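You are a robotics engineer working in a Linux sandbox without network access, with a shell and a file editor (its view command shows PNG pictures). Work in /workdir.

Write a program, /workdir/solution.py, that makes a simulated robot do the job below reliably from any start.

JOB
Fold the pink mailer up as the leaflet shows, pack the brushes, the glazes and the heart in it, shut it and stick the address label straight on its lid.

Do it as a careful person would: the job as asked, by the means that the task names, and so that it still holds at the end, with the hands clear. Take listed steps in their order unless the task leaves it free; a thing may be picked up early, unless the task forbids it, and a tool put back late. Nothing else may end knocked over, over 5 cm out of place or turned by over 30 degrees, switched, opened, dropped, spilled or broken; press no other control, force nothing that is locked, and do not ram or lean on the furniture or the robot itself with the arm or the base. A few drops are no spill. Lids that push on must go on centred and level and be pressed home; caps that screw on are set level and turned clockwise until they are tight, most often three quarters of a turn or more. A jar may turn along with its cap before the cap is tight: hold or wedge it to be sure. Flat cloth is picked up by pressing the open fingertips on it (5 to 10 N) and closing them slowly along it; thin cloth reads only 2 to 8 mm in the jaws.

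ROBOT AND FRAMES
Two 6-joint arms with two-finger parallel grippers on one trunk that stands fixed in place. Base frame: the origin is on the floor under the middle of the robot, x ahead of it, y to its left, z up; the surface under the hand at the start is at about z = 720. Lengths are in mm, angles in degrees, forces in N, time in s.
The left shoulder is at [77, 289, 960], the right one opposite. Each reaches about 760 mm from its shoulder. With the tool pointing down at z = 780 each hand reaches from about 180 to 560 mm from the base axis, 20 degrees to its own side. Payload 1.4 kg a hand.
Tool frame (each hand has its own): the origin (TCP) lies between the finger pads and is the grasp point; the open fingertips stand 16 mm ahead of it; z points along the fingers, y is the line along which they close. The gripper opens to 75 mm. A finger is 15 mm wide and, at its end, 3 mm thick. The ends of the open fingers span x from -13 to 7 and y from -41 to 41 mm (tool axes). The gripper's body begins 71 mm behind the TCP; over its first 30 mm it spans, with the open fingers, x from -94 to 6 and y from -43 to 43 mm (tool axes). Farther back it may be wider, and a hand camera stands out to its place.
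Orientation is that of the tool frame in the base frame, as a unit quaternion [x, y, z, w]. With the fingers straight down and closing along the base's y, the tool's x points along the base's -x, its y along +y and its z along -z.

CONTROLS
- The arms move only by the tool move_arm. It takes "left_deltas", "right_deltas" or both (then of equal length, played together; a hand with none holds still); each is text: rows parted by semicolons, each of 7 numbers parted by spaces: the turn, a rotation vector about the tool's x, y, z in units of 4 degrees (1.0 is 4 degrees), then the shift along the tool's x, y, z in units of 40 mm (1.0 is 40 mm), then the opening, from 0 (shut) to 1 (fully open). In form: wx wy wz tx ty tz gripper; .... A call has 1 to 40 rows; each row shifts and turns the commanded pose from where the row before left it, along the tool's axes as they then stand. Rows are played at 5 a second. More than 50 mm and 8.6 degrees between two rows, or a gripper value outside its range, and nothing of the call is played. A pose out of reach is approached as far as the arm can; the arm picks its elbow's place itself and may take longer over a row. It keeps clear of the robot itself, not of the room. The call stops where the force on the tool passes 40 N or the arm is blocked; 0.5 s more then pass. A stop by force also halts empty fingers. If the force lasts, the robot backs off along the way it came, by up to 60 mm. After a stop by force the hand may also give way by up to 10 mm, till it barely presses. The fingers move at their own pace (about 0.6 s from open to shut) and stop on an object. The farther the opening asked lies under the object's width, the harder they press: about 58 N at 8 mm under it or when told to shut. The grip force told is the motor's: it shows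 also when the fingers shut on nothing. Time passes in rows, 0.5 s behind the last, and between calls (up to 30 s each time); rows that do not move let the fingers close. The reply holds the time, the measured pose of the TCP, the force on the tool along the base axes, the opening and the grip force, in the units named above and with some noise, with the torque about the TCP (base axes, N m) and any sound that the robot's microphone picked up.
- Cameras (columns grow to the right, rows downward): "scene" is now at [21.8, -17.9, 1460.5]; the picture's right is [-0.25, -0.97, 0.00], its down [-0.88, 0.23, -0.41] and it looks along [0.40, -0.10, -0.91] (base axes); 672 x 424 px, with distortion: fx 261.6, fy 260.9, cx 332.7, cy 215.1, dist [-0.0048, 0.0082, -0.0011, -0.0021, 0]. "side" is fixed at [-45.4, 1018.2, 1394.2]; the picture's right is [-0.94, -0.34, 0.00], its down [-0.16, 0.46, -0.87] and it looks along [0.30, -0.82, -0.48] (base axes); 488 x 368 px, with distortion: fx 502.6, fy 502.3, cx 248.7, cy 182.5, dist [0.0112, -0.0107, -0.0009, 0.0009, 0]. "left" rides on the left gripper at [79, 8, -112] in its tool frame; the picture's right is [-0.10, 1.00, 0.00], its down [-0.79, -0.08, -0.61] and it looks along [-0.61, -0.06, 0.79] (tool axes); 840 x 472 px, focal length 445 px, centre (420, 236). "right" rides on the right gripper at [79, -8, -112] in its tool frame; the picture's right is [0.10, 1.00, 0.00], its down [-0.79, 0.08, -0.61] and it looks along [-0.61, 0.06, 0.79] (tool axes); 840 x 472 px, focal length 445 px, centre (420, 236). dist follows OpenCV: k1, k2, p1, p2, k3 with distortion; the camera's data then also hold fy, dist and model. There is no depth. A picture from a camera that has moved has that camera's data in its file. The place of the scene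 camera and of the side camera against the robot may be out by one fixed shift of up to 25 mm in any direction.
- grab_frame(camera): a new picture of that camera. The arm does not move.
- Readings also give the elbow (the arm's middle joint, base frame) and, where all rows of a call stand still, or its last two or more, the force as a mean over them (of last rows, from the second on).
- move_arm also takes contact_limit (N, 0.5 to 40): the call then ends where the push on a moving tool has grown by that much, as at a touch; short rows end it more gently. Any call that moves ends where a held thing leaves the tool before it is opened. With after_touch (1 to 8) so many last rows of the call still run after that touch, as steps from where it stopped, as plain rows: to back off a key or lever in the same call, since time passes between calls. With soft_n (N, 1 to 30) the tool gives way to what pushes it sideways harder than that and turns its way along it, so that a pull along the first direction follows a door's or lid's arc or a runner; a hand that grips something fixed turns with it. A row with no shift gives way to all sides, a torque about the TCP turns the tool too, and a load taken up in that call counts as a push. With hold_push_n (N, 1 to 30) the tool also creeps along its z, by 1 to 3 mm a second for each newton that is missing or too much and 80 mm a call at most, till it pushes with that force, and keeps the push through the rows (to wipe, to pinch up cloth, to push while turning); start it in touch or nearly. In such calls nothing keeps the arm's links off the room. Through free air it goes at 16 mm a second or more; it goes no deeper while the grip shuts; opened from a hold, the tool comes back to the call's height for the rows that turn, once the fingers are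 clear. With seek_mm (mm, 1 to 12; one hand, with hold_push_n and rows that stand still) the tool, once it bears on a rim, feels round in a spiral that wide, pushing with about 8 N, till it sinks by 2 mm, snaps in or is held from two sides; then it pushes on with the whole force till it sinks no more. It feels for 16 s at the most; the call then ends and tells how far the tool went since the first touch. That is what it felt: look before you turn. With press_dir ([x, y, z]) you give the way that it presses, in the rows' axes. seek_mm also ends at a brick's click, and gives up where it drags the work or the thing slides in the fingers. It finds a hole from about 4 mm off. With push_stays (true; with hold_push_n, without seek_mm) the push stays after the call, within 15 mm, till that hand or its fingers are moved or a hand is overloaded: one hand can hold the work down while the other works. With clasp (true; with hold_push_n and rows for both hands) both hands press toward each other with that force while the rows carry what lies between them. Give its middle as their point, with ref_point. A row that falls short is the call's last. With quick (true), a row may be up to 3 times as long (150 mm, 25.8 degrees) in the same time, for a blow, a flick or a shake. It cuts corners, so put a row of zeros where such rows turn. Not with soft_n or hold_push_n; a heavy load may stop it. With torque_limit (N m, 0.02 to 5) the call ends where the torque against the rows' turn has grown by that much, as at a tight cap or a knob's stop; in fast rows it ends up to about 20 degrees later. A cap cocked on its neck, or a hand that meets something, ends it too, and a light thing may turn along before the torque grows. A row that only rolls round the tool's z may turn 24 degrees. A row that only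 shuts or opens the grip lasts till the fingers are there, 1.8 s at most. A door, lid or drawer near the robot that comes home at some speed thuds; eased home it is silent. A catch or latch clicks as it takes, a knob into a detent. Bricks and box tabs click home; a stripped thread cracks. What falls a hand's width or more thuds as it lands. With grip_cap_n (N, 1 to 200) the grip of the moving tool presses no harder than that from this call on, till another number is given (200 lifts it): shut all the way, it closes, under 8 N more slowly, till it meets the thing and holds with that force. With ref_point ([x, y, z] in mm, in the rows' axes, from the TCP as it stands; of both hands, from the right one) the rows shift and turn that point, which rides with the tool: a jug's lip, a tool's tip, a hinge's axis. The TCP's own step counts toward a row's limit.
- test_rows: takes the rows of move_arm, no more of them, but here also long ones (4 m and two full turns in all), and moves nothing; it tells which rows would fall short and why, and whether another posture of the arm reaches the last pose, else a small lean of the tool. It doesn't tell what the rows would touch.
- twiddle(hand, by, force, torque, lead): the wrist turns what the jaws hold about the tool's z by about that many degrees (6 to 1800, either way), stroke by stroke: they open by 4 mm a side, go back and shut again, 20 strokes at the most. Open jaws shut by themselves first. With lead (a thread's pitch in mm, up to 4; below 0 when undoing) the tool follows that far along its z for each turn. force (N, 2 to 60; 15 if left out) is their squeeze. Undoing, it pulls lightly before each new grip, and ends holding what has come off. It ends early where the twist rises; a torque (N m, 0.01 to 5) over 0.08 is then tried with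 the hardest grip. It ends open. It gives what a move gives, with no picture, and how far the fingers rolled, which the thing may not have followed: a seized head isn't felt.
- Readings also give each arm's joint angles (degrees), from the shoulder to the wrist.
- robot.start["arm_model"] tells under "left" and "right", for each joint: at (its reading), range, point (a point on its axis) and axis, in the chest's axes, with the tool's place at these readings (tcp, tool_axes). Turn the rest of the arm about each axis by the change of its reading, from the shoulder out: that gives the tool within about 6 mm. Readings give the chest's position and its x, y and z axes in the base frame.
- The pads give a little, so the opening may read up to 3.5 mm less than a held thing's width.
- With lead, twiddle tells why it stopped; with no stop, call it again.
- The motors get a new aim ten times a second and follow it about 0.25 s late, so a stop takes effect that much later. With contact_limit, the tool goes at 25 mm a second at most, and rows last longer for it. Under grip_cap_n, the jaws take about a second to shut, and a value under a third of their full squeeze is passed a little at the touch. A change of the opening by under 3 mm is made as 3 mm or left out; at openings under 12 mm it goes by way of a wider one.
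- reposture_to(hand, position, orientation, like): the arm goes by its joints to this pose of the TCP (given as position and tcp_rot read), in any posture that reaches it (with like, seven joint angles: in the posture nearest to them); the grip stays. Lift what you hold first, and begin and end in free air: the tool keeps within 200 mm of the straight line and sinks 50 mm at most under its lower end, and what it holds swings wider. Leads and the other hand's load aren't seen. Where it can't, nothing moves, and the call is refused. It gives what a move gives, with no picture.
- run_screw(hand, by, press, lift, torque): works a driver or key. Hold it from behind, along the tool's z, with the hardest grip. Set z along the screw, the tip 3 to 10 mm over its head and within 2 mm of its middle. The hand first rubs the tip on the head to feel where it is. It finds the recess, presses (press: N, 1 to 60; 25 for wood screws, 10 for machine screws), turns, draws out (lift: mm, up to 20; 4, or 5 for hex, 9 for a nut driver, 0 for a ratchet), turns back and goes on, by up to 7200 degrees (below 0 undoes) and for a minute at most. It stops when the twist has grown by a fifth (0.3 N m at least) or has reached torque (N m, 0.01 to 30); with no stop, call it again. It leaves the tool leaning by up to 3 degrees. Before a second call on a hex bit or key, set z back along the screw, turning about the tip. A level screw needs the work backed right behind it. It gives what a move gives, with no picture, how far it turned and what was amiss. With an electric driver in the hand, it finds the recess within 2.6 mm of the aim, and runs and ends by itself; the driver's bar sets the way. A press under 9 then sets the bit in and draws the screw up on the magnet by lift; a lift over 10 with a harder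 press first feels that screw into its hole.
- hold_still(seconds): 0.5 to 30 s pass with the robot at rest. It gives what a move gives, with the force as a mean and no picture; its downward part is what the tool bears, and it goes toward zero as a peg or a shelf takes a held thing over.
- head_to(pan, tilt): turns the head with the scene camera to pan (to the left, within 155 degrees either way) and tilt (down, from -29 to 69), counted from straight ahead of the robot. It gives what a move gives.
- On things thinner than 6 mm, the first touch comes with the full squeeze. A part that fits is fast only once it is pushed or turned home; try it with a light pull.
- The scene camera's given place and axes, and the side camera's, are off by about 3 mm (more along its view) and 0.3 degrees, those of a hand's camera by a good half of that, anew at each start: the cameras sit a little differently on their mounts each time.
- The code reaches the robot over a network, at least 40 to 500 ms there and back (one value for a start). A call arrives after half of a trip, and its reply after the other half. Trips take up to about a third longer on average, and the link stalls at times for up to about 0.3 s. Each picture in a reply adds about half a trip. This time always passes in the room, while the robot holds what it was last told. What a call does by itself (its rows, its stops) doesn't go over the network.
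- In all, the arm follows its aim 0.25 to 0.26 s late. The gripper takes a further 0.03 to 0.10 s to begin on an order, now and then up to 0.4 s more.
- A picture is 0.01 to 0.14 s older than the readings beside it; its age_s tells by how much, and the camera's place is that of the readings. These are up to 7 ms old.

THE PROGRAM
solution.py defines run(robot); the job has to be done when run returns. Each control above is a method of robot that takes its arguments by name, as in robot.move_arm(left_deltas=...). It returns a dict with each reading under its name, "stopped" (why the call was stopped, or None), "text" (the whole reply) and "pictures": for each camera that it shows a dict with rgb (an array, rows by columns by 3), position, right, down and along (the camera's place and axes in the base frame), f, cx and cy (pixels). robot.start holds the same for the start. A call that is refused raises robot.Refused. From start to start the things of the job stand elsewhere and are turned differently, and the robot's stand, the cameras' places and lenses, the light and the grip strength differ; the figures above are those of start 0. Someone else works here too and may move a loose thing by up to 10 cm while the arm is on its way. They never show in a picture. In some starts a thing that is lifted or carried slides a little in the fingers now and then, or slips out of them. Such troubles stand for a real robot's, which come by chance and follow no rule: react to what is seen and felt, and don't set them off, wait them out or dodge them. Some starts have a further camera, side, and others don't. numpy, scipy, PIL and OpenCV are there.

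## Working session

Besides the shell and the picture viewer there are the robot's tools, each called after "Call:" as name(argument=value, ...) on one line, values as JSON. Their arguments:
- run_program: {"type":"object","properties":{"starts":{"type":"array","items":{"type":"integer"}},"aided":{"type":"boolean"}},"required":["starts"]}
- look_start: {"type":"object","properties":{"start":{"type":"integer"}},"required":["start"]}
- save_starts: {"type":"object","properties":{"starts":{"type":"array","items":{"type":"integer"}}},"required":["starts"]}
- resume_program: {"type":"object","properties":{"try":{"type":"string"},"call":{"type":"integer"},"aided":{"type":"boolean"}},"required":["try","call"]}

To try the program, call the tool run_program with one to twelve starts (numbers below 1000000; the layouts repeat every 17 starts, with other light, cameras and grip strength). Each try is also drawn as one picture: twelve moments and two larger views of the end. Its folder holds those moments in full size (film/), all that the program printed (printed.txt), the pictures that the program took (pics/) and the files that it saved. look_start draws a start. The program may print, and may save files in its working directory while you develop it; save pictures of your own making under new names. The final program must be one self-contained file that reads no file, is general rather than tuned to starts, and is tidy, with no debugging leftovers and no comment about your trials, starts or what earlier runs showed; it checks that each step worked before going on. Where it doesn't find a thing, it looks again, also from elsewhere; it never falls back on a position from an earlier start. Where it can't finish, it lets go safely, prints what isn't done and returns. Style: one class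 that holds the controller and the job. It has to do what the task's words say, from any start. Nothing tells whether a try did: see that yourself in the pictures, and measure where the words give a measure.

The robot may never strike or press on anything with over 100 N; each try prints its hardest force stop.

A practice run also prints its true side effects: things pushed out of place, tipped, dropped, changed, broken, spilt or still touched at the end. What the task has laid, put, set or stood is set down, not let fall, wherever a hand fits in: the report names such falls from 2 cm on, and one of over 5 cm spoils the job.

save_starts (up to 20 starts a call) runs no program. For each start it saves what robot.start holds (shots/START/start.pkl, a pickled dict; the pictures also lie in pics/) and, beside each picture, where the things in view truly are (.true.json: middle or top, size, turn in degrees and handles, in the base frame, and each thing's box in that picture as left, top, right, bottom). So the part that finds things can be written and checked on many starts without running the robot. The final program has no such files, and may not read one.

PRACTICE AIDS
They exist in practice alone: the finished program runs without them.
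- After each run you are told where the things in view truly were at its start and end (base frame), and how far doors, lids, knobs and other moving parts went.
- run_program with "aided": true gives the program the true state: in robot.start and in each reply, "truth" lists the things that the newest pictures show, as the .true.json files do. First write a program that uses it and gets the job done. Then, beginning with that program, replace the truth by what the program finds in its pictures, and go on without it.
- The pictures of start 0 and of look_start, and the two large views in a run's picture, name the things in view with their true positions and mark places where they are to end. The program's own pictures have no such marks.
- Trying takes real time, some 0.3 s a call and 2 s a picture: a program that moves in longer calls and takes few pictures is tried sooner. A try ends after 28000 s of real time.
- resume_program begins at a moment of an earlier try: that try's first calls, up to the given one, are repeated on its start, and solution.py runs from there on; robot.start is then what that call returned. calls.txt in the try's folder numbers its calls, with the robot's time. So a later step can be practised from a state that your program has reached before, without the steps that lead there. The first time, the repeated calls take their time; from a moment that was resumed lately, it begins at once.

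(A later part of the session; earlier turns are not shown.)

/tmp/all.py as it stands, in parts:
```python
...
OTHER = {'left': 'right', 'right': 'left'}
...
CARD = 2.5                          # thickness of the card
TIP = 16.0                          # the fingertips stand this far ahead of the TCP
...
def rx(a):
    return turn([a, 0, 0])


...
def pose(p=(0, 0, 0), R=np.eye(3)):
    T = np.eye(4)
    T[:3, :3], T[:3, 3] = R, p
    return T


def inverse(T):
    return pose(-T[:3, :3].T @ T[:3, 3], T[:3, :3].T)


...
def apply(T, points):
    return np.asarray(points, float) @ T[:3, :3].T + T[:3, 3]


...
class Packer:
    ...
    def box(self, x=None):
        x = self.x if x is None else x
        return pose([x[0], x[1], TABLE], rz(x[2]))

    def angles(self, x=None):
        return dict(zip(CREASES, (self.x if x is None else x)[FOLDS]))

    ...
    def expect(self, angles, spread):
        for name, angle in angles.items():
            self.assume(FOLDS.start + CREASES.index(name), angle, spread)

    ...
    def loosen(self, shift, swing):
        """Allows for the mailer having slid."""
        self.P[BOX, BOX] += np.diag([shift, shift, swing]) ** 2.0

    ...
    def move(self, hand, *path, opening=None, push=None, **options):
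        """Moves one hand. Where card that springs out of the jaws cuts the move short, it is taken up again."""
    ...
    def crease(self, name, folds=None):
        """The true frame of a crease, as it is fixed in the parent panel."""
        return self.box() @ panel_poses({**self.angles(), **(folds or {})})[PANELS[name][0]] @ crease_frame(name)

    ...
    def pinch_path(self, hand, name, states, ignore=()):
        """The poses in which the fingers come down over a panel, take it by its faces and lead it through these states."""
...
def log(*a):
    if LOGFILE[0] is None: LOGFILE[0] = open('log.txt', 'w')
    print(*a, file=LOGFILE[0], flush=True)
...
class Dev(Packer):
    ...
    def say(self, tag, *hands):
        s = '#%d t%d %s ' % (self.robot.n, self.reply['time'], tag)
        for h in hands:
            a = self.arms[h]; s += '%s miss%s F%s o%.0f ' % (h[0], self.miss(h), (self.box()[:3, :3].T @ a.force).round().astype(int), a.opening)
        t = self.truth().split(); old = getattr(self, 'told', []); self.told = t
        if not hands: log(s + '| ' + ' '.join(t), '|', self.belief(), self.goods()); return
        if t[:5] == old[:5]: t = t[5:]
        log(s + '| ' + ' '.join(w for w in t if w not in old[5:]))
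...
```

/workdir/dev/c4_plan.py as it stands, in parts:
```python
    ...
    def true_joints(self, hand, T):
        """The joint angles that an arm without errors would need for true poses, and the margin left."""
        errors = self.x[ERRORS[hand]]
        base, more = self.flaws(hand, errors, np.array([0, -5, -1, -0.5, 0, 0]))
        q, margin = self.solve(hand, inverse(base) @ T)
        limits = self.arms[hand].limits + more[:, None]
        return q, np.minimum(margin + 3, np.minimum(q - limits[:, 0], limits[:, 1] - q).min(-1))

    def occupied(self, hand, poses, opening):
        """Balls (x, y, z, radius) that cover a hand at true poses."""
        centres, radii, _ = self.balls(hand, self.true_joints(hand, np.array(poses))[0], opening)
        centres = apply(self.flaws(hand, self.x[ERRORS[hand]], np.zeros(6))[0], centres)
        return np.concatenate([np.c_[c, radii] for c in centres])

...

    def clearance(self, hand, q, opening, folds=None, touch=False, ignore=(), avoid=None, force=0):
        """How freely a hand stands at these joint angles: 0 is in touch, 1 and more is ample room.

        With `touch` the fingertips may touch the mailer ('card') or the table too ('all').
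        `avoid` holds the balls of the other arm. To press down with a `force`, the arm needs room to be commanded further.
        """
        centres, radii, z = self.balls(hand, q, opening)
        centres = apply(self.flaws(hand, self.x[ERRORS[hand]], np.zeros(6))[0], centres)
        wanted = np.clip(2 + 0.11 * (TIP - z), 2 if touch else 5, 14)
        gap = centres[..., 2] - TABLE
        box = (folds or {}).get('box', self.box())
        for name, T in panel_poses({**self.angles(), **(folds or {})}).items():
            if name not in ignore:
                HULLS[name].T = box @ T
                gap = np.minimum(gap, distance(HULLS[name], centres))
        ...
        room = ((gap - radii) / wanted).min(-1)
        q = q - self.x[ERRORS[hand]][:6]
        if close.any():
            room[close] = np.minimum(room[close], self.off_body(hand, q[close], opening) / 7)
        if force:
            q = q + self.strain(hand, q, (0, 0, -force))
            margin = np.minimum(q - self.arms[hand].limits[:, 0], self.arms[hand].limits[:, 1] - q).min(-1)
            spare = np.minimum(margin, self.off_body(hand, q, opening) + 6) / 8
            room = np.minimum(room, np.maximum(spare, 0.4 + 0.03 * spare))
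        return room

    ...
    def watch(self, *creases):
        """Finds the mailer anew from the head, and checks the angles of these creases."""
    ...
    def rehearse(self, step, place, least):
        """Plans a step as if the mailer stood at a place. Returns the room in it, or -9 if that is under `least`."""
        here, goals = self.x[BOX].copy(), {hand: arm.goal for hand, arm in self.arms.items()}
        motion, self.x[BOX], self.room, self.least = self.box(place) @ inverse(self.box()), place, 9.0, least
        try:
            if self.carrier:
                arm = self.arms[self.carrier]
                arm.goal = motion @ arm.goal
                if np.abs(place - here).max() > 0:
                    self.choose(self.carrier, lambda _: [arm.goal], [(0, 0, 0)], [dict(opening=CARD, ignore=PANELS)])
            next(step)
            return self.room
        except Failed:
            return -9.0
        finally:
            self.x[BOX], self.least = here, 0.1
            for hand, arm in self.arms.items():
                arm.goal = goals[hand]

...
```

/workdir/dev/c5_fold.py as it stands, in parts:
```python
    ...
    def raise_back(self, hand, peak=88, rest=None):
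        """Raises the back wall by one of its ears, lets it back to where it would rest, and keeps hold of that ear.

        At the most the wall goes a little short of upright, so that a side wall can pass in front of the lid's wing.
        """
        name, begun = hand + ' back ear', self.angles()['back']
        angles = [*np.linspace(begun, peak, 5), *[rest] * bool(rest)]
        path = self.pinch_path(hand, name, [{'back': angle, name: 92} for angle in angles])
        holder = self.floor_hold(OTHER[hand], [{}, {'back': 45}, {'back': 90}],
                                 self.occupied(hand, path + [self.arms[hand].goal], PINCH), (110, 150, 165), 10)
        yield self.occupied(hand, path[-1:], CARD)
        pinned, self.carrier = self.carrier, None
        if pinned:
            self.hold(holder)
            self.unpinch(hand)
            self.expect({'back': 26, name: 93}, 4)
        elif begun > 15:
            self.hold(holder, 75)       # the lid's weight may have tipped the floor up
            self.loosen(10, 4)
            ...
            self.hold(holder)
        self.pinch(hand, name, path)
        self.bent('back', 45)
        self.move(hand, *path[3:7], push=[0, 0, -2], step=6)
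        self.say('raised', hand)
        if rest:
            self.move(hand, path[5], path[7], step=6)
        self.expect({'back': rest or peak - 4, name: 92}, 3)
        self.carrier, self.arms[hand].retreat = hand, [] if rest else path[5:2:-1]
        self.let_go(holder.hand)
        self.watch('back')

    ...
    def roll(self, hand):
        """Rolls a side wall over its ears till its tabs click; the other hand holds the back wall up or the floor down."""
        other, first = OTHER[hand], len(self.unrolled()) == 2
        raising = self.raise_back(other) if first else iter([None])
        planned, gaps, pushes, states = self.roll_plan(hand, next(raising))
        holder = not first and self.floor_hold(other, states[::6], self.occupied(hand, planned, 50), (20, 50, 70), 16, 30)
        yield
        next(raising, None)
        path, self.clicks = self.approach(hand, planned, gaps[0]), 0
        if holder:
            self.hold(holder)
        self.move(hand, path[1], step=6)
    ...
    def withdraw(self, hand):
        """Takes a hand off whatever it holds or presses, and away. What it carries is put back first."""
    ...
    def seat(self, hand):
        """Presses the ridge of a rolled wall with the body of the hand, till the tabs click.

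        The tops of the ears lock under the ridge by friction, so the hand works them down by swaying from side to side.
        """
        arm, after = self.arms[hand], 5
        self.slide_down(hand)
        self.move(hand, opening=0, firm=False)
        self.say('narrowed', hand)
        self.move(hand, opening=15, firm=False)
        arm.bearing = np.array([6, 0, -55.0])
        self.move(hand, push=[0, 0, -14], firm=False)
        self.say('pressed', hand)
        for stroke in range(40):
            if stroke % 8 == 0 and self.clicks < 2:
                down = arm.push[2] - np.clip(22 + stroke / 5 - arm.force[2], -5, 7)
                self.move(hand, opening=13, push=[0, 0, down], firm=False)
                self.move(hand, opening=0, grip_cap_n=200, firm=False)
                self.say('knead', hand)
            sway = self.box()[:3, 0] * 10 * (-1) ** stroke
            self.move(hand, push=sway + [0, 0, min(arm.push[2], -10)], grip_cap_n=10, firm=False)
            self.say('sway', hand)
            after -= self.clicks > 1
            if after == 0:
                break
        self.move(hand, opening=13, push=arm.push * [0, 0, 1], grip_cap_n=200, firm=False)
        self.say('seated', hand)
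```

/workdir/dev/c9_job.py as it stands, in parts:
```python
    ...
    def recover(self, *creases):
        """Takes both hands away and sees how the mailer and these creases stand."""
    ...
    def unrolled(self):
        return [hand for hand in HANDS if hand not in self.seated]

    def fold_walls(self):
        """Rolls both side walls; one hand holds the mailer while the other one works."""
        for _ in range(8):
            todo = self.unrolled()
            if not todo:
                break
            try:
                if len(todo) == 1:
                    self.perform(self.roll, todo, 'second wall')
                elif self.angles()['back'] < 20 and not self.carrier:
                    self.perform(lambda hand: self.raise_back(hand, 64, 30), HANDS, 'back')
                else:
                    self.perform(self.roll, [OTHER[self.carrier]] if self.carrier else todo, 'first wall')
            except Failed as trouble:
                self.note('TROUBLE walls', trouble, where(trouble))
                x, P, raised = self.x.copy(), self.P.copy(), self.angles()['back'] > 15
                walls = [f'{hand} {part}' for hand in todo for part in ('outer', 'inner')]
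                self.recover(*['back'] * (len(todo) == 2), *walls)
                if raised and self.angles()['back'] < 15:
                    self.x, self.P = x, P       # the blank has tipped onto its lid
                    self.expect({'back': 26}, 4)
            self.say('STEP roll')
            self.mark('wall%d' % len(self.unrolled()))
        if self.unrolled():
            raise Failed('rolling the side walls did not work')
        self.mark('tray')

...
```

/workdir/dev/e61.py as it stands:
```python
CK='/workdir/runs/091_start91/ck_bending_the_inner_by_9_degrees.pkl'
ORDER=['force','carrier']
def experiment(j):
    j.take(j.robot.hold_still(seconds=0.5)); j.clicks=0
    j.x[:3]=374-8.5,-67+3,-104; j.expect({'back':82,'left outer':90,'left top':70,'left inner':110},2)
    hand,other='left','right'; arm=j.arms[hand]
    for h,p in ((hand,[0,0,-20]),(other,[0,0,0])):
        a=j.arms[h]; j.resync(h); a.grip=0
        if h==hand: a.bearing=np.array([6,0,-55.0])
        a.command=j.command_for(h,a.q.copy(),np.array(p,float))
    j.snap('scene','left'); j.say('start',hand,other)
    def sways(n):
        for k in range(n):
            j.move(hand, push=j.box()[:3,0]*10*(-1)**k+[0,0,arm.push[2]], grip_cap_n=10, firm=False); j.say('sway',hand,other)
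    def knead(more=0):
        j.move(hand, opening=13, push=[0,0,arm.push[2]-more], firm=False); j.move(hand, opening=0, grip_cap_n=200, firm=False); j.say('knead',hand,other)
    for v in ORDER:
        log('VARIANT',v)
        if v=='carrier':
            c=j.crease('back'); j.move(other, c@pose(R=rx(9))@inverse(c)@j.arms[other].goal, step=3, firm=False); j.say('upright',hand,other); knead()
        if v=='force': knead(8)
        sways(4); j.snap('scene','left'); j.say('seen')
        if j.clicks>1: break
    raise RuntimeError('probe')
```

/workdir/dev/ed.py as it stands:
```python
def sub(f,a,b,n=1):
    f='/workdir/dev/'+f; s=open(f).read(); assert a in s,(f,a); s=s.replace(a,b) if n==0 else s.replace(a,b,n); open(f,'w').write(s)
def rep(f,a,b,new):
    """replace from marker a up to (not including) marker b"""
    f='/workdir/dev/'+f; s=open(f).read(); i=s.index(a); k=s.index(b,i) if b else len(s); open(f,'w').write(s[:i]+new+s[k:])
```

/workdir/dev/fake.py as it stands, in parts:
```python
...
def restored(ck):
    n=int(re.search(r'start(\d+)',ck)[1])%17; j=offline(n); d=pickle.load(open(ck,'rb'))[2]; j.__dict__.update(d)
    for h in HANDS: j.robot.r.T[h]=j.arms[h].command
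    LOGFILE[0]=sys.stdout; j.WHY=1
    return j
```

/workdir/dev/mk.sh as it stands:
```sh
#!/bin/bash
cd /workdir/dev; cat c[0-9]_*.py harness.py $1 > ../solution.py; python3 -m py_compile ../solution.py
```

Call:
resume_program(try="090_start91", call=343, aided=true)

```text
start 91: the program crashed; ended at 909 s after 20 calls; force stops 0; side effects: kit box right front ear is still touched; kit box right back ear is still touched; kit box left side is still touched; kit box left inner is still touched; kit box left roll is still touched; picture: runs/093_start91/film.png
truly, at the start (base frame, mm): pink mailer middle [389.0, -146.0, 721.0], turned -160.0 degrees; brushes middle [417.0, 277.0, 738.0], turned -109.0 degrees; pink mailer inside top [391.0, -150.0, 723.0], turned -160.0 degrees; glazes middle [345.0, 299.0, 739.0], turned -104.0 degrees; heart middle [267.0, 301.0, 738.0], turned -113.0 degrees; address label middle [388.0, -496.0, 795.0], turned -112.0 degrees; pink mailer back wall middle [420.0, -231.0, 721.0], turned to -0.0 degrees (shut 90.0, open 0.0); pink mailer right outer wall middle [267.0, -190.0, 721.0], turned to -0.0 degrees (shut 90.0, open 0.0); pink mailer front wall middle [358.0, -61.0, 721.0], turned to 0.0 degrees (shut 90.0, open 0.0); goods board middle [345.0, 299.0, 725.0], turned -107.0 degrees; pink mailer right back ear middle [306.0, -271.0, 721.0], turned to 0.0 degrees (shut 90.0, open 0.0); pink mailer right front ear middle [245.0, -104.0, 721.0], turned to -0.0 degrees (shut 90.0, open 0.0); pink mailer right wall top middle [234.0, -202.0, 721.0], turned to -0.0 degrees (shut 90.0, open 0.0); pink mailer left outer wall middle [511.0, -101.0, 721.0], turned to -0.0 degrees (shut 90.0, open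 0.0); pink mailer right inner wall middle [202.0, -214.0, 721.0], turned to -0.0 degrees (shut 90.0, open 0.0); pink mailer left back ear middle [534.0, -188.0, 721.0], turned to 0.0 degrees (shut 90.0, open 0.0)
truly, at the end (base frame, mm): pink mailer middle [375.0, -56.0, 722.0], turned -105.0 degrees; brushes middle [417.0, 277.0, 738.0], turned -109.0 degrees; pink mailer inside top [379.0, -57.0, 724.0], turned -105.0 degrees; glazes middle [345.0, 299.0, 739.0], turned -104.0 degrees; heart middle [267.0, 301.0, 738.0], turned -113.0 degrees; pink mailer right back ear middle [387.0, -157.0, 757.0], turned to 90.2 degrees (shut 90.0, open 0.0); pink mailer left outer wall middle [400.0, 39.0, 754.0], turned to 89.9 degrees (shut 90.0, open 0.0); pink mailer left inner wall middle [398.0, 33.0, 757.0], turned to 109.7 degrees (shut 90.0, open 0.0); pink mailer left wall top middle [398.0, 36.0, 787.0], turned to 70.3 degrees (shut 90.0, open 0.0); pink mailer right front ear middle [318.0, -137.0, 753.0], turned to 94.5 degrees (shut 90.0, open 0.0); pink mailer left front ear middle [366.0, 44.0, 753.0], turned to 89.6 degrees (shut 90.0, open 0.0); pink mailer right outer wall middle [343.0, -182.0, 723.0], turned to 0.3 degrees (shut 90.0, open 0.0); pink mailer right wall top middle [334.0, -216.0, 723.0], turned to -0.2 degrees (shut 90.0, open 0.0); pink mailer right lid wing middle [418.0, -182.0, 844.0], turned to 1.2 degrees (shut 90.0, open 0.0); pink mailer back wall middle [436.0, -72.0, 755.0], turned to 82.1 degrees (shut 90.0, open 0.0); pink mailer left lid wing middle [474.0, 32.0, 844.0], turned to 0.7 degrees (shut 90.0, open 0.0)
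truly, parts that move: pink mailer back wall turns from 90 (shut) to 0 (open) degrees: -0 at the start, -0 to 82.3 on the way, 82.1 at the end; pink mailer right outer wall turns from 90 (shut) to 0 (open) degrees: -0 at the start, -0 to 0.3 on the way, 0.3 at the end; pink mailer front wall turns from 90 (shut) to 0 (open) degrees: 0 at the start, 0 to 0 on the way, 0 at the end; pink mailer right back ear turns from 90 (shut) to 0 (open) degrees: 0 at the start, 0 to 91.9 on the way, 90.2 at the end; pink mailer right front ear turns from 90 (shut) to 0 (open) degrees: -0 at the start, -0 to 96.4 on the way, 94.5 at the end; pink mailer right wall top turns from 90 (shut) to 0 (open) degrees: -0 at the start, -0.2 to -0 on the way, -0.2 at the end; pink mailer left outer wall turns from 90 (shut) to 0 (open) degrees: -0 at the start, -0 to 90.2 on the way, 89.9 at the end; pink mailer right inner wall turns from 90 (shut) to 0 (open) degrees: -0 at the start, -0 to -0 on the way, -0 at the end
Traceback (most recent call last):
  File "solution.py", line 2755, in run
    try: experiment(j)
         ~~~~~~~~~~^^^
  File "solution.py", line 2783, in experiment
    raise RuntimeError('probe')
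RuntimeError: probe
```

```bash
cd /workdir/runs; cut -c1-200 $(ls -d *_start91 | tail -1)/log.txt
```

```text
#264 t890 start l miss[0. 0. 0.] F[ 5 -7 25] o9 r miss[0. 0. 0.] F[0 3 5] o2 | box[374, -67, 722] y-104 t0 F84 B82 lfe89 rfe96 rbe91 lo90 lt67 li112
VARIANT force
#266 t892 knead l miss[-3.5 -2.6 -5.6] F[ 5 -6 30] o8 r miss[-1.3 -0.2  0.3] F[-1  4  4] o2 | box[375, -65, 721] y-104 t0 rfe95
#267 t893 sway l miss[ 2.1 -1.3 -4.1] F[-2 -7 32] o9 r miss[-1.2 -0.2  0.2] F[-2  2  5] o2 | box[375, -65, 721] y-105 t0
#268 t895 sway l miss[-9.  -3.6 -6. ] F[13 -3 26] o9 r miss[-4.6  0.3  0.3] F[-3  3  3] o2 | box[376, -61, 721] y-104 t0 rbe90
#269 t897 sway l miss[ 0.3 -2.7 -3.6] F[-2 -3 28] o9 r miss[-4.5  0.3  0.2] F[-1  3  5] o2 | rfe94
#270 t898 sway l miss[-10.2  -4.4  -5.8] F[13 -1 22] o9 r miss[-5.9  0.2  0.4] F[-2  1  4] o2 | box[376, -60, 721] y-104 t0
#272 t898 seen | box[376, -60, 721] y-104 t0 F84 B82 lfe89 rfe94 rbe90 lo90 lt67 li112 | off [-10.5  -4.    0. ] F-15 lfe+4 rbe+7 
VARIANT carrier
#273 t900 upright l miss[-10.6  -4.7  -5.5] F[14 -3 28] o9 r miss[-6.4  6.7  7.1] F[-2  6 11] o3 | box[376, -59, 722] y-104 t1 F86 rfe95 rbe91 lt66 li113
#275 t902 knead l miss[-10.   -5.8  -5.4] F[ 2 -5 29] o9 r miss[-8.3  5.1  7.8] F[-2  6 11] o2 | box[376, -56, 722] y-105 t1 F85 rfe94 rbe90 lo89 lt69 li110
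#276 t903 sway l miss[-3.9 -4.1 -3.7] F[-6 -7 31] o9 r miss[-8.2  5.1  7.9] F[-4  5 10] o2 | box[375, -56, 722] y-105 t1
#277 t905 sway l miss[-13.5  -5.2  -5.8] F[15 -4 27] o9 r miss[-8.5  5.1  7.9] F[-4  5 10] o2 | 
#278 t906 sway l miss[-4.2 -4.2 -3.7] F[-4 -4 30] o9 r miss[-8.3  5.   8. ] F[-2  3 12] o2 | lt70
#279 t908 sway l miss[-13.2  -5.1  -5.9] F[13 -4 28] o9 r miss[-8.5  5.   7.9] F[-3  6 10] o2 | li109
#281 t908 seen | box[375, -56, 722] y-105 t1 F85 B82 lfe89 rfe94 rbe90 lo89 lt70 li109 | off [-9.5 -8.   1. ] F-17 lfe+4 rbe+7 
```

```bash
cd /workdir/runs; ls 092_start91/pics | grep png; python3 -c "
from PIL import Image
import glob
fs=sorted(glob.glob('092_start91/pics/*.png'))
fs=[f for f in fs if '/000_' not in f][-4:]
W=Image.new('RGB',(1680,944))
for k,f in enumerate(fs):
    im=Image.open(f).convert('RGB'); w,h=im.size; print(f,im.size)
    if 'scene' in f: im=im.crop((int(w*0.36),int(h*0.3),int(w*0.7),int(h*0.64)))
    W.paste(im.resize((840,472),Image.LANCZOS),(k%2*840,k//2*472))
W.save('/tmp/m.png')"
```

```text
389_scene.png
390_left.png
391_right.png
392_side.png
092_start91/pics/389_scene.png (672, 424)
092_start91/pics/390_left.png (840, 472)
092_start91/pics/391_right.png (840, 472)
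092_start91/pics/392_side.png (488, 368)
```

View /tmp/m.png

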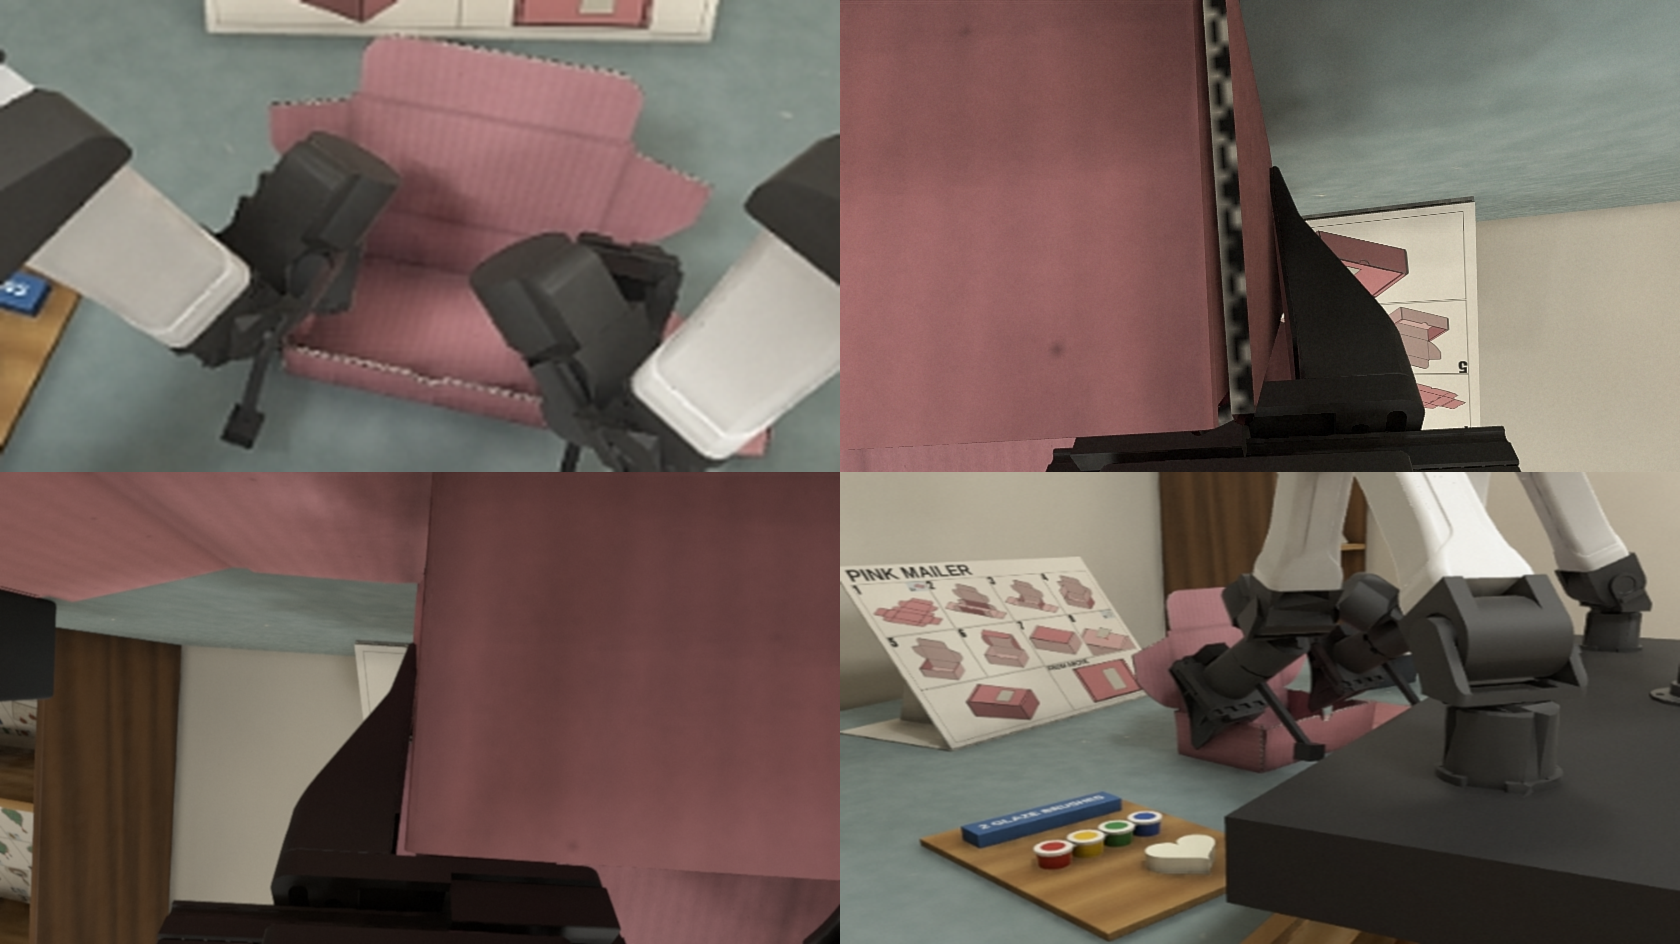

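```bash
cd /workdir/dev; sed -n 152,176p c5_fold.py; sed -n 305,320p c5_fold.py; grep -n "def bent" -A10 c*.py; grep -n "def expect" -A9 c*.py; grep -n "def gauge" -A28 c2_see.py; grep -h "STEP" ../runs/091_start91/log.txt | cut -c1-170 | head -12
```

```text
        stages = [dict(opening=75)] + [dict(opening=75, touch='card')]
        stages += [dict(opening=CARD, touch='card', folds={'front': 90 + a}, ignore=['front']) for a in (0, 24, 49, 24, -10)]
        path = plan(*self.choose(hand, plan, [(-65, -30 * SIDE[hand], 65), (-40, 0, 40), (-1, 0, 1)], stages))
        yield
        path = self.approach(hand, path, 75)
        self.move(hand, path[1], step=8)
        self.settle(hand, tries=2)
        self.move(hand, path[2], opening=8, ramp=True, step=3)
        self.move(hand, opening=0)
        self.say('pinched', hand)
        if not 0.6 < self.arms[hand].opening < 6:
            raise Failed('the fingers missed the front wall')
        self.arms[hand].bearing = np.array([1.5, 0, -55])
        self.move(hand, *path[3:5], push=[0, 0, -11], swing=3)
        for _ in range(3):
            self.take(self.robot.hold_still(seconds=30))
        self.say('over', hand)
        self.move(hand, *path[5:], push=[0, 0, 0])
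        self.arms[hand].bearing = FINGERTIP
        self.move(hand, opening=30, firm=False)
        self.move(hand, pose([0, 0, 70]) @ path[-1], step=10, firm=False)
        self.expect({'front': 77}, 4)
        self.rest(hand)
        self.watch('front')


    def pinch_path(self, hand, name, states, ignore=()):
        """The poses in which the fingers come down over a panel, take it by its faces and lead it through these states."""
        frames = [state.get('box', self.box()) @ panel_poses({**self.angles(), **state})[name] for state in ({}, *states)]

        def plan(u, v, angle, flip, askew, tipped):
            pads = pose([u, v, CARD / 2], rz(angle) @ ry(90) @ rz(90 if flip > 0 else -90))
            tool = pose([2, 0, 10 - TIP])
            over = frames[0] @ pads @ nudge([0, 0, 0, tipped, 0, askew]) @ tool
            return [over @ pose([0, 0, -45]), over] + [frame @ pads @ tool for frame in frames[1:]]

        stages = [dict(opening=PINCH)] * 2 + [
            dict(opening=CARD, touch='card', folds=state, ignore=[name, *ignore]) for state in states]
        return plan(*self.choose(hand, plan, [*self.pads(hand, name), (-1, 0, 1), (-40, 0, 40), (-20, 0, 20)], stages))

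    @staticmethod
c2_see.py:80:    def bent(self, name, peak):
c2_see.py-81-        """A crease that has been bent this far keeps a good part of it, even if the step is broken off."""
c2_see.py-82-        self.expect({name: max(self.angles()[name], 0.6 * peak - 3)}, 6)
c2_see.py-83-
c2_see.py-84-    def loosen(self, shift, swing):
c2_see.py-85-        """Allows for the mailer having slid."""
c2_see.py-86-        self.P[BOX, BOX] += np.diag([shift, shift, swing]) ** 2.0
c2_see.py-87-
c2_see.py-88-    def silhouette(self, cam, T, poses):
c2_see.py-89-        """The mailer as a camera at T, in the mailer's frame, would see it."""
c2_see.py-90-        mask = np.zeros(cam.light.shape, np.uint8)
c2_see.py:76:    def expect(self, angles, spread):
c2_see.py-77-        for name, angle in angles.items():
c2_see.py-78-            self.assume(FOLDS.start + CREASES.index(name), angle, spread)
c2_see.py-79-
c2_see.py-80-    def bent(self, name, peak):
c2_see.py-81-        """A crease that has been bent this far keeps a good part of it, even if the step is broken off."""
c2_see.py-82-        self.expect({name: max(self.angles()[name], 0.6 * peak - 3)}, 6)
c2_see.py-83-
c2_see.py-84-    def loosen(self, shift, swing):
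c2_see.py-85-        """Allows for the mailer having slid."""
221:    def gauge(self, cam, name):
222-        """Corrects a crease's angle if another one fits the pink in a picture better. Returns whether it did."""
223-        T, votes, folds = inverse(self.box()) @ self.camera(cam), self.votes(cam), self.angles()
224-        angles = np.arange(*SPANS.get(name.split()[-1], (0, 111)), 4.0)
225-        fit = np.array([(votes * self.silhouette(cam, T, panel_poses({**folds, name: a}))).sum() for a in angles])
226-        panel = 2500 * (cam.fx / np.linalg.norm(T[:3, 3])) ** 2
227-        likely = angles[fit >= fit.max() - 15 - 0.2 * min(np.ptp(fit), panel)]
228-        self.note('gauge', name, 'expected %.0f' % folds[name], 'likely', likely[[0, -1]], 'range %.0f' % np.ptp(fit))
229-        wrong = np.abs(likely - folds[name]).min() > 4
230-        if wrong:
231-            self.expect({name: angles[fit.argmax()]}, 6)
232-        return wrong
233-
234-    # ------------------------------------------------------------ finding the other things
235-
236-    @staticmethod
237-    def paint(look, yaw, scale, slant, ground):
238-        """A thing as it is redrawn from above, and the area to compare. `slant` is where its sides show."""
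239-        size = int(np.linalg.norm(look[0], axis=1).max() / scale) + 1
240-        image, area = np.full((2 * size + 1, 2 * size + 1, 3), ground, np.uint8), np.zeros((2 * size + 1,) * 2, np.uint8)
241-
242-        def fill(canvas, outline, colour, shift=0.0):
243-            corners = (outline @ rz(yaw)[:2, :2].T + shift) / scale + size
244-            cv2.fillPoly(canvas, [np.round(corners * 16).astype(np.int32)], colour, cv2.LINE_8, 4)
245-
246-        fill(area, look[0], 1)
247-        for outline, colour, height in look[1:]:
248-            for depth in np.arange(0, height, scale):
249-                fill(image, outline, np.multiply(colour, 0.6 if sum(colour) > 200 else 0.8).tolist(), slant * depth)
#65 t161 STEP bending the back ear by 80 degrees | box[398, -143, 721] y-159 t0 rbe98 | off [-1.8 -1.5 -0.2]  
#119 t287 STEP bending the back ear by 80 degrees | box[367, -61, 722] y-102 t0 lbe99 rbe96 | off [-0.  -0.8 -0.5]  
#163 t381 STEP bending the front by 38 degrees | box[381, -65, 722] y-103 t0 F47 lbe99 rbe96 | off [-2.3 -0.7 -0.5]  
#179 t507 STEP bending the front by 66 degrees | box[383, -63, 722] y-103 t0 F79 lbe99 rbe96 | off [-1.2 -2.1 -0.6] F-9 
#202 t581 STEP bending the front ear by 80 degrees | box[383, -63, 722] y-103 t0 F82 lfe94 lbe99 rbe96 | off [-0.6 -1.1 -0.5] F-13 
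#225 t656 STEP bending the front ear by 80 degrees | box[383, -64, 722] y-103 t0 F82 lfe94 lbe99 rfe95 rbe96 | off [-1.1 -1.  -0.4] F-14 
#243 t699 STEP bending the inner by 9 degrees | box[382, -66, 722] y-103 t0 F82 lfe94 lbe99 rfe95 rbe96 li17 | off [ 0.8  1.  -0.5] F-14 
#261 t739 STEP bending the inner by 9 degrees | box[384, -62, 722] y-104 t0 F82 lfe94 lbe99 rfe95 rbe96 li17 ri17 | off [-2.4 -4.2  0.8] F-14 
#276 t776 STEP roll | box[381, -63, 721] y-104 t0 F82 B29 lfe94 lbe99 rfe95 rbe92 li10 ri17 | off [-0.5 -1.2  0.2] F-13 
#338 t883 STEP roll | box[379, -69, 721] y-106 t0 F87 B85 lfe89 lbe89 rfe95 rbe90 lo89 lt84 li94 ri17 | off [-0.8 -0.5 -0.3] lt+5 li-4 
#404 t1034 STEP roll | box[409, -61, 721] y-81 t0 F89 B88 L-2 lfe89 lbe89 rfe89 rbe89 lo89 lt84 li94 ro89 rt90 ri89 | off [-1.6 -0.2  0.5] lt+7 
#428 t1096 STEP bending the wing by 80 degrees | box[409, -61, 721] y-81 t0 F89 B89 lfe89 lbe89 rfe89 rbe89 lo89 lt84 li94 ro89 rt90 ri89 rw93 | off [-1.7 -0.7  0.7] lt+7
```

```bash
cd /workdir/dev; cat > /tmp/t5.py <<'EOF'
exec(open('/workdir/dev/fake.py').read())
for d in ['091_start91','087_start74','091_start88','091_start89','087_start65','087_start72']:
    j=restored(f'/workdir/runs/{d}/ck_bending_the_inner_by_9_degrees.pkl'); j.WHY=0
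    L=open(f'/workdir/runs/{d}/log.txt').read()
    m=[x for x in re.findall(r'rehearsed first wall (\w+) \[(.*?)\] ([\d.-]+)',L.split('MARK wall2')[1])]
    hand,place,_=max(m,key=lambda x:float(x[2])); hand=OTHER[hand]; j.x[:3]=np.array(place.split(),float)
    j.expect({'back':26},2); name=hand+' back ear'; out=[]
    for front,extra in ((j.angles()['front'],[]),(83,[]),(83,[93])):
        states=[{'back':a,name:92,'front':front} for a in [*np.linspace(26,88,5),*extra]]
        j.room=9; j.least=-9
        path=j.pinch_path(hand,name,states)
        T=path[6]; c=j.crease('back'); U=c@pose(R=rx(5))@inverse(c)@T
        q=j.true_joints(hand,np.array([U]))[0]
        true=j.clearance(hand,q,CARD,folds={'back':93,name:92,'front':83},touch='card',ignore=[name])[0]
        z=j.box()[:3,:3].T@T[:3,2]
        out.append('room %.2f true %.2f lean %.0f tip %s'%(j.room,true,np.degrees(np.arctan2(z[1],-z[2])),apply(inverse(j.box())@T,[0,0,TIP])[1:]))
    print(d,hand,place,'F%.0f'%j.angles()['front'],'\n   ','\n    '.join(out))
EOF
python3 /tmp/t5.py 2>&1 | tail -30
```

```text
091_start91 right  380.5  -64.2 -103.8 F69 
    room 1.01 true -0.04 lean 42 tip [23.1 33.9]
    room 1.06 true 0.11 lean 46 tip [25.8 35.5]
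    room 0.61 true 0.61 lean 43 tip [27.3 36.4]
087_start74 right  380.3  -59.9 -104.5 F68 
    room 1.05 true 0.05 lean 42 tip [23.8 35.1]
    room 1.03 true -0.07 lean 44 tip [25.3 32.7]
    room 0.60 true 0.60 lean 43 tip [27.4 36.7]
091_start88 right  358.9  -72.9 -120.7 F73 
    room 1.03 true 0.09 lean 46 tip [25.2 35.7]
    room 1.05 true -0.05 lean 45 tip [25.8 33.8]
    room 0.52 true 0.52 lean 41 tip [26.1 35.3]
091_start89 right 401.4 -18.4 -94.6 F73 
    room 0.75 true -0.09 lean 52 tip [26.7 38.9]
    room 0.94 true -0.10 lean 53 tip [28. 39.]
    room -0.08 true -0.08 lean 52 tip [26.4 33.2]
087_start65 right  370.9 -158.1 -112.2 F68 
    room 0.78 true -0.18 lean 47 tip [25.3 33.4]
    room 1.06 true -0.02 lean 44 tip [25.5 33.2]
    room 0.58 true 0.58 lean 41 tip [26.6 35.5]
087_start72 left 377.  -26.7 -76.2 F76 
    room 0.97 true 0.03 lean 47 tip [25.4 38.4]
    room 1.02 true 0.13 lean 48 tip [26.2 37.7]
    room 0.34 true 0.36 lean 45 tip [26.6 36.4]
```

```bash
cd /workdir/dev; python3 - <<'EOF'
s=open('e61.py').read()
s=s.replace("ORDER=['force','carrier']","ORDER=['release','none','force']")
s=s.replace("        if v=='force': knead(8)","        if v=='force': knead(6)\n        if v=='none': knead()\n        if v=='release': j.move(other, opening=12, firm=False); j.say('released',hand,other); knead()")
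s=s.replace("j.move(hand, push=j.box()[:3,0]*10*(-1)**k+","j.move(hand, push=j.box()[:3,0]*(10*(-1)**k+5)+")
open('e61.py','w').write(s)
EOF
bash mk.sh e61.py
```

```text
(no output)
```

Call:
resume_program(try="090_start91", call=343, aided=true)

```text
start 91: the program crashed; ended at 902 s after 12 calls; force stops 0; side effects: kit box right front ear is still touched; kit box right back ear is still touched; kit box left side is still touched; kit box left inner is still touched; kit box left roll is still touched; picture: runs/094_start91/film.png
truly, at the start (base frame, mm): pink mailer middle [389.0, -146.0, 721.0], turned -160.0 degrees; brushes middle [417.0, 277.0, 738.0], turned -109.0 degrees; pink mailer inside top [391.0, -150.0, 723.0], turned -160.0 degrees; glazes middle [345.0, 299.0, 739.0], turned -104.0 degrees; heart middle [267.0, 301.0, 738.0], turned -113.0 degrees; address label middle [388.0, -496.0, 795.0], turned -112.0 degrees; pink mailer back wall middle [420.0, -231.0, 721.0], turned to -0.0 degrees (shut 90.0, open 0.0); pink mailer right outer wall middle [267.0, -190.0, 721.0], turned to -0.0 degrees (shut 90.0, open 0.0); pink mailer front wall middle [358.0, -61.0, 721.0], turned to 0.0 degrees (shut 90.0, open 0.0); goods board middle [345.0, 299.0, 725.0], turned -107.0 degrees; pink mailer right back ear middle [306.0, -271.0, 721.0], turned to 0.0 degrees (shut 90.0, open 0.0); pink mailer right front ear middle [245.0, -104.0, 721.0], turned to -0.0 degrees (shut 90.0, open 0.0); pink mailer right wall top middle [234.0, -202.0, 721.0], turned to -0.0 degrees (shut 90.0, open 0.0); pink mailer left outer wall middle [511.0, -101.0, 721.0], turned to -0.0 degrees (shut 90.0, open 0.0); pink mailer right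 inner wall middle [202.0, -214.0, 721.0], turned to -0.0 degrees (shut 90.0, open 0.0); pink mailer left back ear middle [534.0, -188.0, 721.0], turned to 0.0 degrees (shut 90.0, open 0.0)
truly, at the end (base frame, mm): pink mailer middle [391.0, -50.0, 721.0], turned -101.0 degrees; brushes middle [417.0, 277.0, 738.0], turned -109.0 degrees; pink mailer inside top [395.0, -51.0, 723.0], turned -101.0 degrees; glazes middle [345.0, 299.0, 739.0], turned -104.0 degrees; heart middle [267.0, 301.0, 738.0], turned -113.0 degrees; pink mailer left outer wall middle [410.0, 46.0, 753.0], turned to 90.3 degrees (shut 90.0, open 0.0); pink mailer left inner wall middle [409.0, 40.0, 755.0], turned to 100.5 degrees (shut 90.0, open 0.0); pink mailer right front ear middle [332.0, -146.0, 754.0], turned to 65.7 degrees (shut 90.0, open 0.0); pink mailer left wall top middle [409.0, 43.0, 785.0], turned to 79.8 degrees (shut 90.0, open 0.0); pink mailer right outer wall middle [365.0, -177.0, 722.0], turned to 0.0 degrees (shut 90.0, open 0.0); pink mailer right back ear middle [407.0, -157.0, 754.0], turned to 74.7 degrees (shut 90.0, open 0.0); pink mailer left front ear middle [374.0, 50.0, 754.0], turned to 89.8 degrees (shut 90.0, open 0.0); pink mailer right wall top middle [359.0, -212.0, 722.0], turned to -0.3 degrees (shut 90.0, open 0.0); pink mailer right inner wall middle [352.0, -244.0, 731.0], turned to 17.2 degrees (shut 90.0, open 0.0); pink mailer back wall middle [452.0, -62.0, 753.0], turned to 83.6 degrees (shut 90.0, open 0.0); pink mailer left lid wing middle [483.0, 44.0, 842.0], turned to 0.7 degrees (shut 90.0, open 0.0)
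truly, parts that move: pink mailer back wall turns from 90 (shut) to 0 (open) degrees: -0 at the start, -0 to 83.6 on the way, 83.6 at the end; pink mailer right outer wall turns from 90 (shut) to 0 (open) degrees: -0 at the start, -0 to 0.3 on the way, 0 at the end; pink mailer front wall turns from 90 (shut) to 0 (open) degrees: 0 at the start, 0 to 0 on the way, 0 at the end; pink mailer right back ear turns from 90 (shut) to 0 (open) degrees: 0 at the start, 0 to 91.9 on the way, 74.7 at the end; pink mailer right front ear turns from 90 (shut) to 0 (open) degrees: -0 at the start, -0 to 97.4 on the way, 65.7 at the end; pink mailer right wall top turns from 90 (shut) to 0 (open) degrees: -0 at the start, -0.3 to -0 on the way, -0.3 at the end; pink mailer left outer wall turns from 90 (shut) to 0 (open) degrees: -0 at the start, -0 to 90.4 on the way, 90.3 at the end; pink mailer right inner wall turns from 90 (shut) to 0 (open) degrees: -0 at the start, -0 to 17.4 on the way, 17.2 at the end
Traceback (most recent call last):
  File "solution.py", line 2755, in run
    try: experiment(j)
         ~~~~~~~~~~^^^
  File "solution.py", line 2785, in experiment
    raise RuntimeError('probe')
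RuntimeError: probe
```

```bash
cd /workdir/runs; cut -c1-200 $(ls -d *_start91 | tail -1)/log.txt
```

```text
#264 t890 start l miss[0. 0. 0.] F[ 5 -7 25] o9 r miss[0. 0. 0.] F[0 3 5] o2 | box[374, -67, 722] y-104 t0 F84 B82 lfe89 rfe96 rbe91 lo90 lt67 li112
VARIANT release
#265 t892 released l miss[-0.1  0.1 -0.1] F[ 6 -5 22] o9 r miss[-0.1 -3.4 -1.9] F[0 0 1] o12 | box[374, -67, 721] y-104 t0 rfe97 lt68 li111
#267 t894 knead l miss[-6.2  2.9  0.3] F[ 3 -5 22] o9 r miss[-0.  -3.4 -1.9] F[-1  0  1] o12 | box[381, -60, 721] y-103 t0 F82 lfe90 rfe89 rbe87 lt69 li110 ri17
#268 t895 sway l miss[5.3 5.8 3.3] F[-7 -5 20] o9 r miss[-0.1 -3.5 -2. ] F[0 1 1] o12 | box[380, -63, 721] y-104 t0 lt72 li108
#269 t898 sway l miss[-21.6   3.8  -0.3] F[ 6  2 18] o10 r miss[-0.3 -3.4 -2. ] F[-1  1  1] o12 | box[390, -49, 721] y-101 t0 B83 lfe89 rfe64 rbe73 lt75 li105
#270 t899 sway l miss[7.  6.5 3.2] F[-6  0 17] o9 r miss[-0.3 -3.5 -2. ] F[0 0 1] o12 | box[379, -65, 721] y-105 t0 F83 lfe90 rfe83 rbe84 lt77 li102
  !271 ['heard: click, click']
#271 t901 sway l miss[-20.3   6.4  -0.2] F[ 7  1 20] o10 r miss[-0.5 -3.4 -2. ] F[0 1 1] o12 | box[391, -50, 721] y-101 t0 lfe89 rfe65 rbe74 lt79 li100
#273 t901 seen | box[391, -50, 721] y-101 t0 F83 B83 lfe89 rfe65 rbe74 lo90 lt79 li100 ri17 | off [-25.5 -14.   -3. ] F-14 lfe+4 rfe+28 rbe+23 lt-9 li+9 
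```

```bash
cd /workdir/dev; cat > /tmp/t6.py <<'EOF'
from ed import *
# room for the upright pose
sub('c4_plan.py',"ignore=(), avoid=None, force=0):","ignore=(), avoid=None, force=0, slack=0):")
sub('c4_plan.py',"""the arm needs room to be commanded further.
""","""the arm needs room to be commanded further.
        With `slack`, room is wished for but a light touch will do.
""")
sub('c4_plan.py',"""np.maximum(spare, 0.4 + 0.03 * spare))
        return room""","""np.maximum(spare, 0.4 + 0.03 * spare))
        return room + slack""")
sub('c5_fold.py',"def pinch_path(self, hand, name, states, ignore=()):","def pinch_path(self, hand, name, states, ignore=(), last_slack=0):")
sub('c5_fold.py',"""ignore=[name, *ignore]) for state in states]
""","""ignore=[name, *ignore]) for state in states]
        stages[-1]['slack'] = last_slack
""")
sub('c5_fold.py',"""        angles = [*np.linspace(begun, peak, 5), *[rest] * bool(rest)]
        path = self.pinch_path(hand, name, [{'back': angle, name: 92} for angle in angles])
""","""        states = [{'back': angle, name: 92, 'front': max(self.angles()['front'], 83)}
                  for angle in (*np.linspace(begun, peak, 5), rest or peak + 5)]
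        path = self.pinch_path(hand, name, states, last_slack=0.6)
""")
sub('c5_fold.py',"yield self.occupied(hand, path[-1:], CARD)","yield self.occupied(hand, path[6:7], CARD)")
sub('c5_fold.py',"[] if rest else path[5:2:-1]","[] if rest else path[6:2:-1]")
# retry with the back wall kept up
sub('c5_fold.py',"""        if self.carrier:
            return [(self.carrier, None)]
""","""        if self.carrier:
            return [] if self.arms[self.carrier].retreat else [(self.carrier, None)]
""")
sub('c5_fold.py',"raising = self.raise_back(other) if first else iter([None])","raising = self.raise_back(other) if first and not self.arms[other].retreat else iter([None])")
sub('c5_fold.py',"""            if stroke % 8 == 0 and self.clicks < 2:
""","""            if self.carrier and stroke in (16, 32) and self.clicks < 2:     # the back ears may need to sink freely
                self.move(self.carrier, opening=8 * (stroke == 16), firm=False)
            if stroke % 8 == 0 and self.clicks < 2:
""")
sub('c9_job.py',"""        for _ in range(8):
            todo = self.unrolled()
""","""        for attempt in range(10):
            todo = self.unrolled()
""")
sub('c9_job.py',"""                x, P, raised = self.x.copy(), self.P.copy(), self.angles()['back'] > 15
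                walls = [f'{hand} {part}' for hand in todo for part in ('outer', 'inner')]
                self.recover(*['back'] * (len(todo) == 2), *walls)
                if raised and self.angles()['back'] < 15:
                    self.x, self.P = x, P       # the blank has tipped onto its lid
                    self.expect({'back': 26}, 4)
""","""                self.recover_walls(todo, keep_up=attempt % 3 > 0)
""")
sub('c9_job.py',"""    def fold_walls(self):""","""    def recover_walls(self, sides, keep_up):
        \"\"\"Sees how the side walls stand after a trouble. A hand that holds the back wall up may keep hold of it.\"\"\"
        walls, arm = [f'{side} {part}' for side in sides for part in ('outer', 'inner')], self.arms.get(self.carrier)
        if keep_up and arm and arm.retreat and 0.6 < arm.opening < 6:
            with suppress(Failed):
                self.withdraw(OTHER[self.carrier])
                self.move(self.carrier, arm.retreat[0], step=3)
                self.loosen(10, 5)
                self.watch(*walls)
                return
        x, P, raised = self.x.copy(), self.P.copy(), self.angles()['back'] > 15
        self.recover(*['back'] * (len(sides) == 2), *walls)
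        if raised and self.angles()['back'] < 15:
            self.x, self.P = x, P       # the blank has tipped onto its lid
            self.expect({'back': 26}, 4)

    def fold_walls(self):""")
EOF
PYTHONPATH=. python3 /tmp/t6.py; grep -n -A34 "MARK bending_the_lid" ../runs/091_start88/log.txt | cut -c1-210
```

```text
596:MARK bending_the_lid_by_80_degrees call 925 time 2248 cpu 282
597-  label plan [20.5  0.1 73.1 43.3] [73.5 23.7  3.8]
598-  rehearsed lid right [419.6 -64.8 -89.9] 1.00 False
599-  label 0.84 [-3.5 -0.1 -2. ]
600-  label plan [21.7  0.3 73.8 41.4] [69.4 22.5  6.4]
601-#933 scoop 0 label [289.0, -422.0, 795.0] yaw -89.0 tilt 0 [795.0, 796.0] tip [ 257.1 -429.8  793.2] o49.9 bru [-1. 43. 11.] y0 t0; gla [-3. 16. 12.] y0 t0; hea [  2. -22.  11.] y178 t0
602-#935 scoop 1 label [289.0, -422.0, 795.0] yaw -89.0 tilt 0 [795.0, 796.0] tip [ 263.9 -427.3  793.3] o49.9 bru [-1. 43. 11.] y0 t0; gla [-3. 16. 12.] y0 t0; hea [  2. -22.  11.] y178 t0
603-#937 scoop 2 label [290.0, -422.0, 801.0] yaw -89.0 tilt 0 [795.0, 808.0] tip [ 269.3 -427.1  800.2] o49.9 bru [-1. 43. 11.] y0 t0; gla [-3. 16. 12.] y0 t0; hea [  2. -22.  11.] y178 t0
604-#939 scoop 3 label [298.0, -423.0, 807.0] yaw -90.0 tilt 0 [795.0, 819.0] tip [ 261.3 -433.   799.6] o1.8 bru [-1. 43. 11.] y0 t0; gla [-3. 16. 12.] y0 t0; hea [  2. -22.  11.] y178 t0
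605-#942 lifted label [270.0, -421.0, 842.0] yaw -88.0 tilt 75 [805.0, 879.0] tip [ 252.6 -428.8  862.8] o0.2 bru [-1. 43. 11.] y0 t0; gla [-3. 16. 12.] y0 t0; hea [  2. -22.  11.] y178 t0
606-  track right 156 0.78 moved [3.6 2.1 0.2]
607-  track left 148 0.14 moved [ 0.1  1.4 -0. ]
608-  in jaws 0.68 -1.499999999999993 [  8.6 -24.9  -0. ] -2.4270687815302756e-16
609-#952 near label [449.0, -85.0, 821.0] yaw -90.0 tilt 45 [794.0, 848.0] tip [419.8 -92.1 835.8] o0.2 bru [-1. 43. 11.] y0 t0; gla [-3. 16. 12.] y0 t0; hea [  2. -22.  11.] y178 t0; add [ 27.   9. 101.] y0 t4
610-#954 down label [440.0, -84.0, 796.0] yaw -90.0 tilt 9 [785.0, 808.0] tip [404.4 -93.4 795.3] o0.2 bru [-1. 43. 11.] y0 t0; gla [-3. 16. 12.] y0 t0; hea [  2. -22.  11.] y178 t0; add [26.  0. 76.] y0 t9
611-#961 t2316 holds l miss[ 0.2 -4.1 -0.9] F[ 4  3 11] o0 | L87 T91 rfe89
612-#965 off label [435.0, -84.0, 786.0] yaw -89.0 tilt 5 [784.0, 788.0] tip [ 372.9 -104.8  835.5] o14.3 bru [-2. 43. 11.] y0 t0; gla [-3. 15. 12.] y0 t0; hea [  2. -23.  11.] y178 t0; add [26. -3. 66.] y1 t5
613-#969 t2335 STEP laying the label | box[438, -58, 721] y-90 t0 F89 B91 L91 T88 lfe89 lbe89 rfe89 rbe90 lo89 lt91 li88 ro89 rt86 ri92 lw93 rw94 | off [-14.8  -4.7   0.3] L-4 li+4 rt+6 bru [-2. 43. 11.] y0 t0;
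614-MARK laying_the_label call 969 time 2335 cpu 294
615-  rehearsed lid left [423.2 -62.7 -89.7] 2.21 False
616-  track left 132 0.78 moved [-2.9  1.5  0.1]
617-  label on lid 0.72 [-5.9 -2.  -0.5]
618-  track left 141 0.77 moved [ 0.1 -0.2 -0. ]
619-  label on lid 0.72 [-5.9 -2.4 -0. ]
620-#994 t2387 STEP pressing the label on | box[438, -58, 721] y-90 t0 F89 B91 L91 T88 lfe89 lbe89 rfe89 rbe90 lo89 lt91 li88 ro89 rt86 ri92 lw93 rw94 | off [-17.6  -3.4   0.3] L-4 li+4 rt+6 bru [-2. 43. 11.] y
621-MARK pressing_the_label_on call 994 time 2387 cpu 297
622-#995 t2387 DONE | box[438, -58, 721] y-90 t0 F89 B91 L91 T88 lfe89 lbe89 rfe89 rbe90 lo89 lt91 li88 ro89 rt86 ri92 lw93 rw94 | off [-17.6  -3.4   0.3] L-4 li+4 rt+6 bru [-2. 43. 11.] y0 t0; gla [-3. 15. 12.
```

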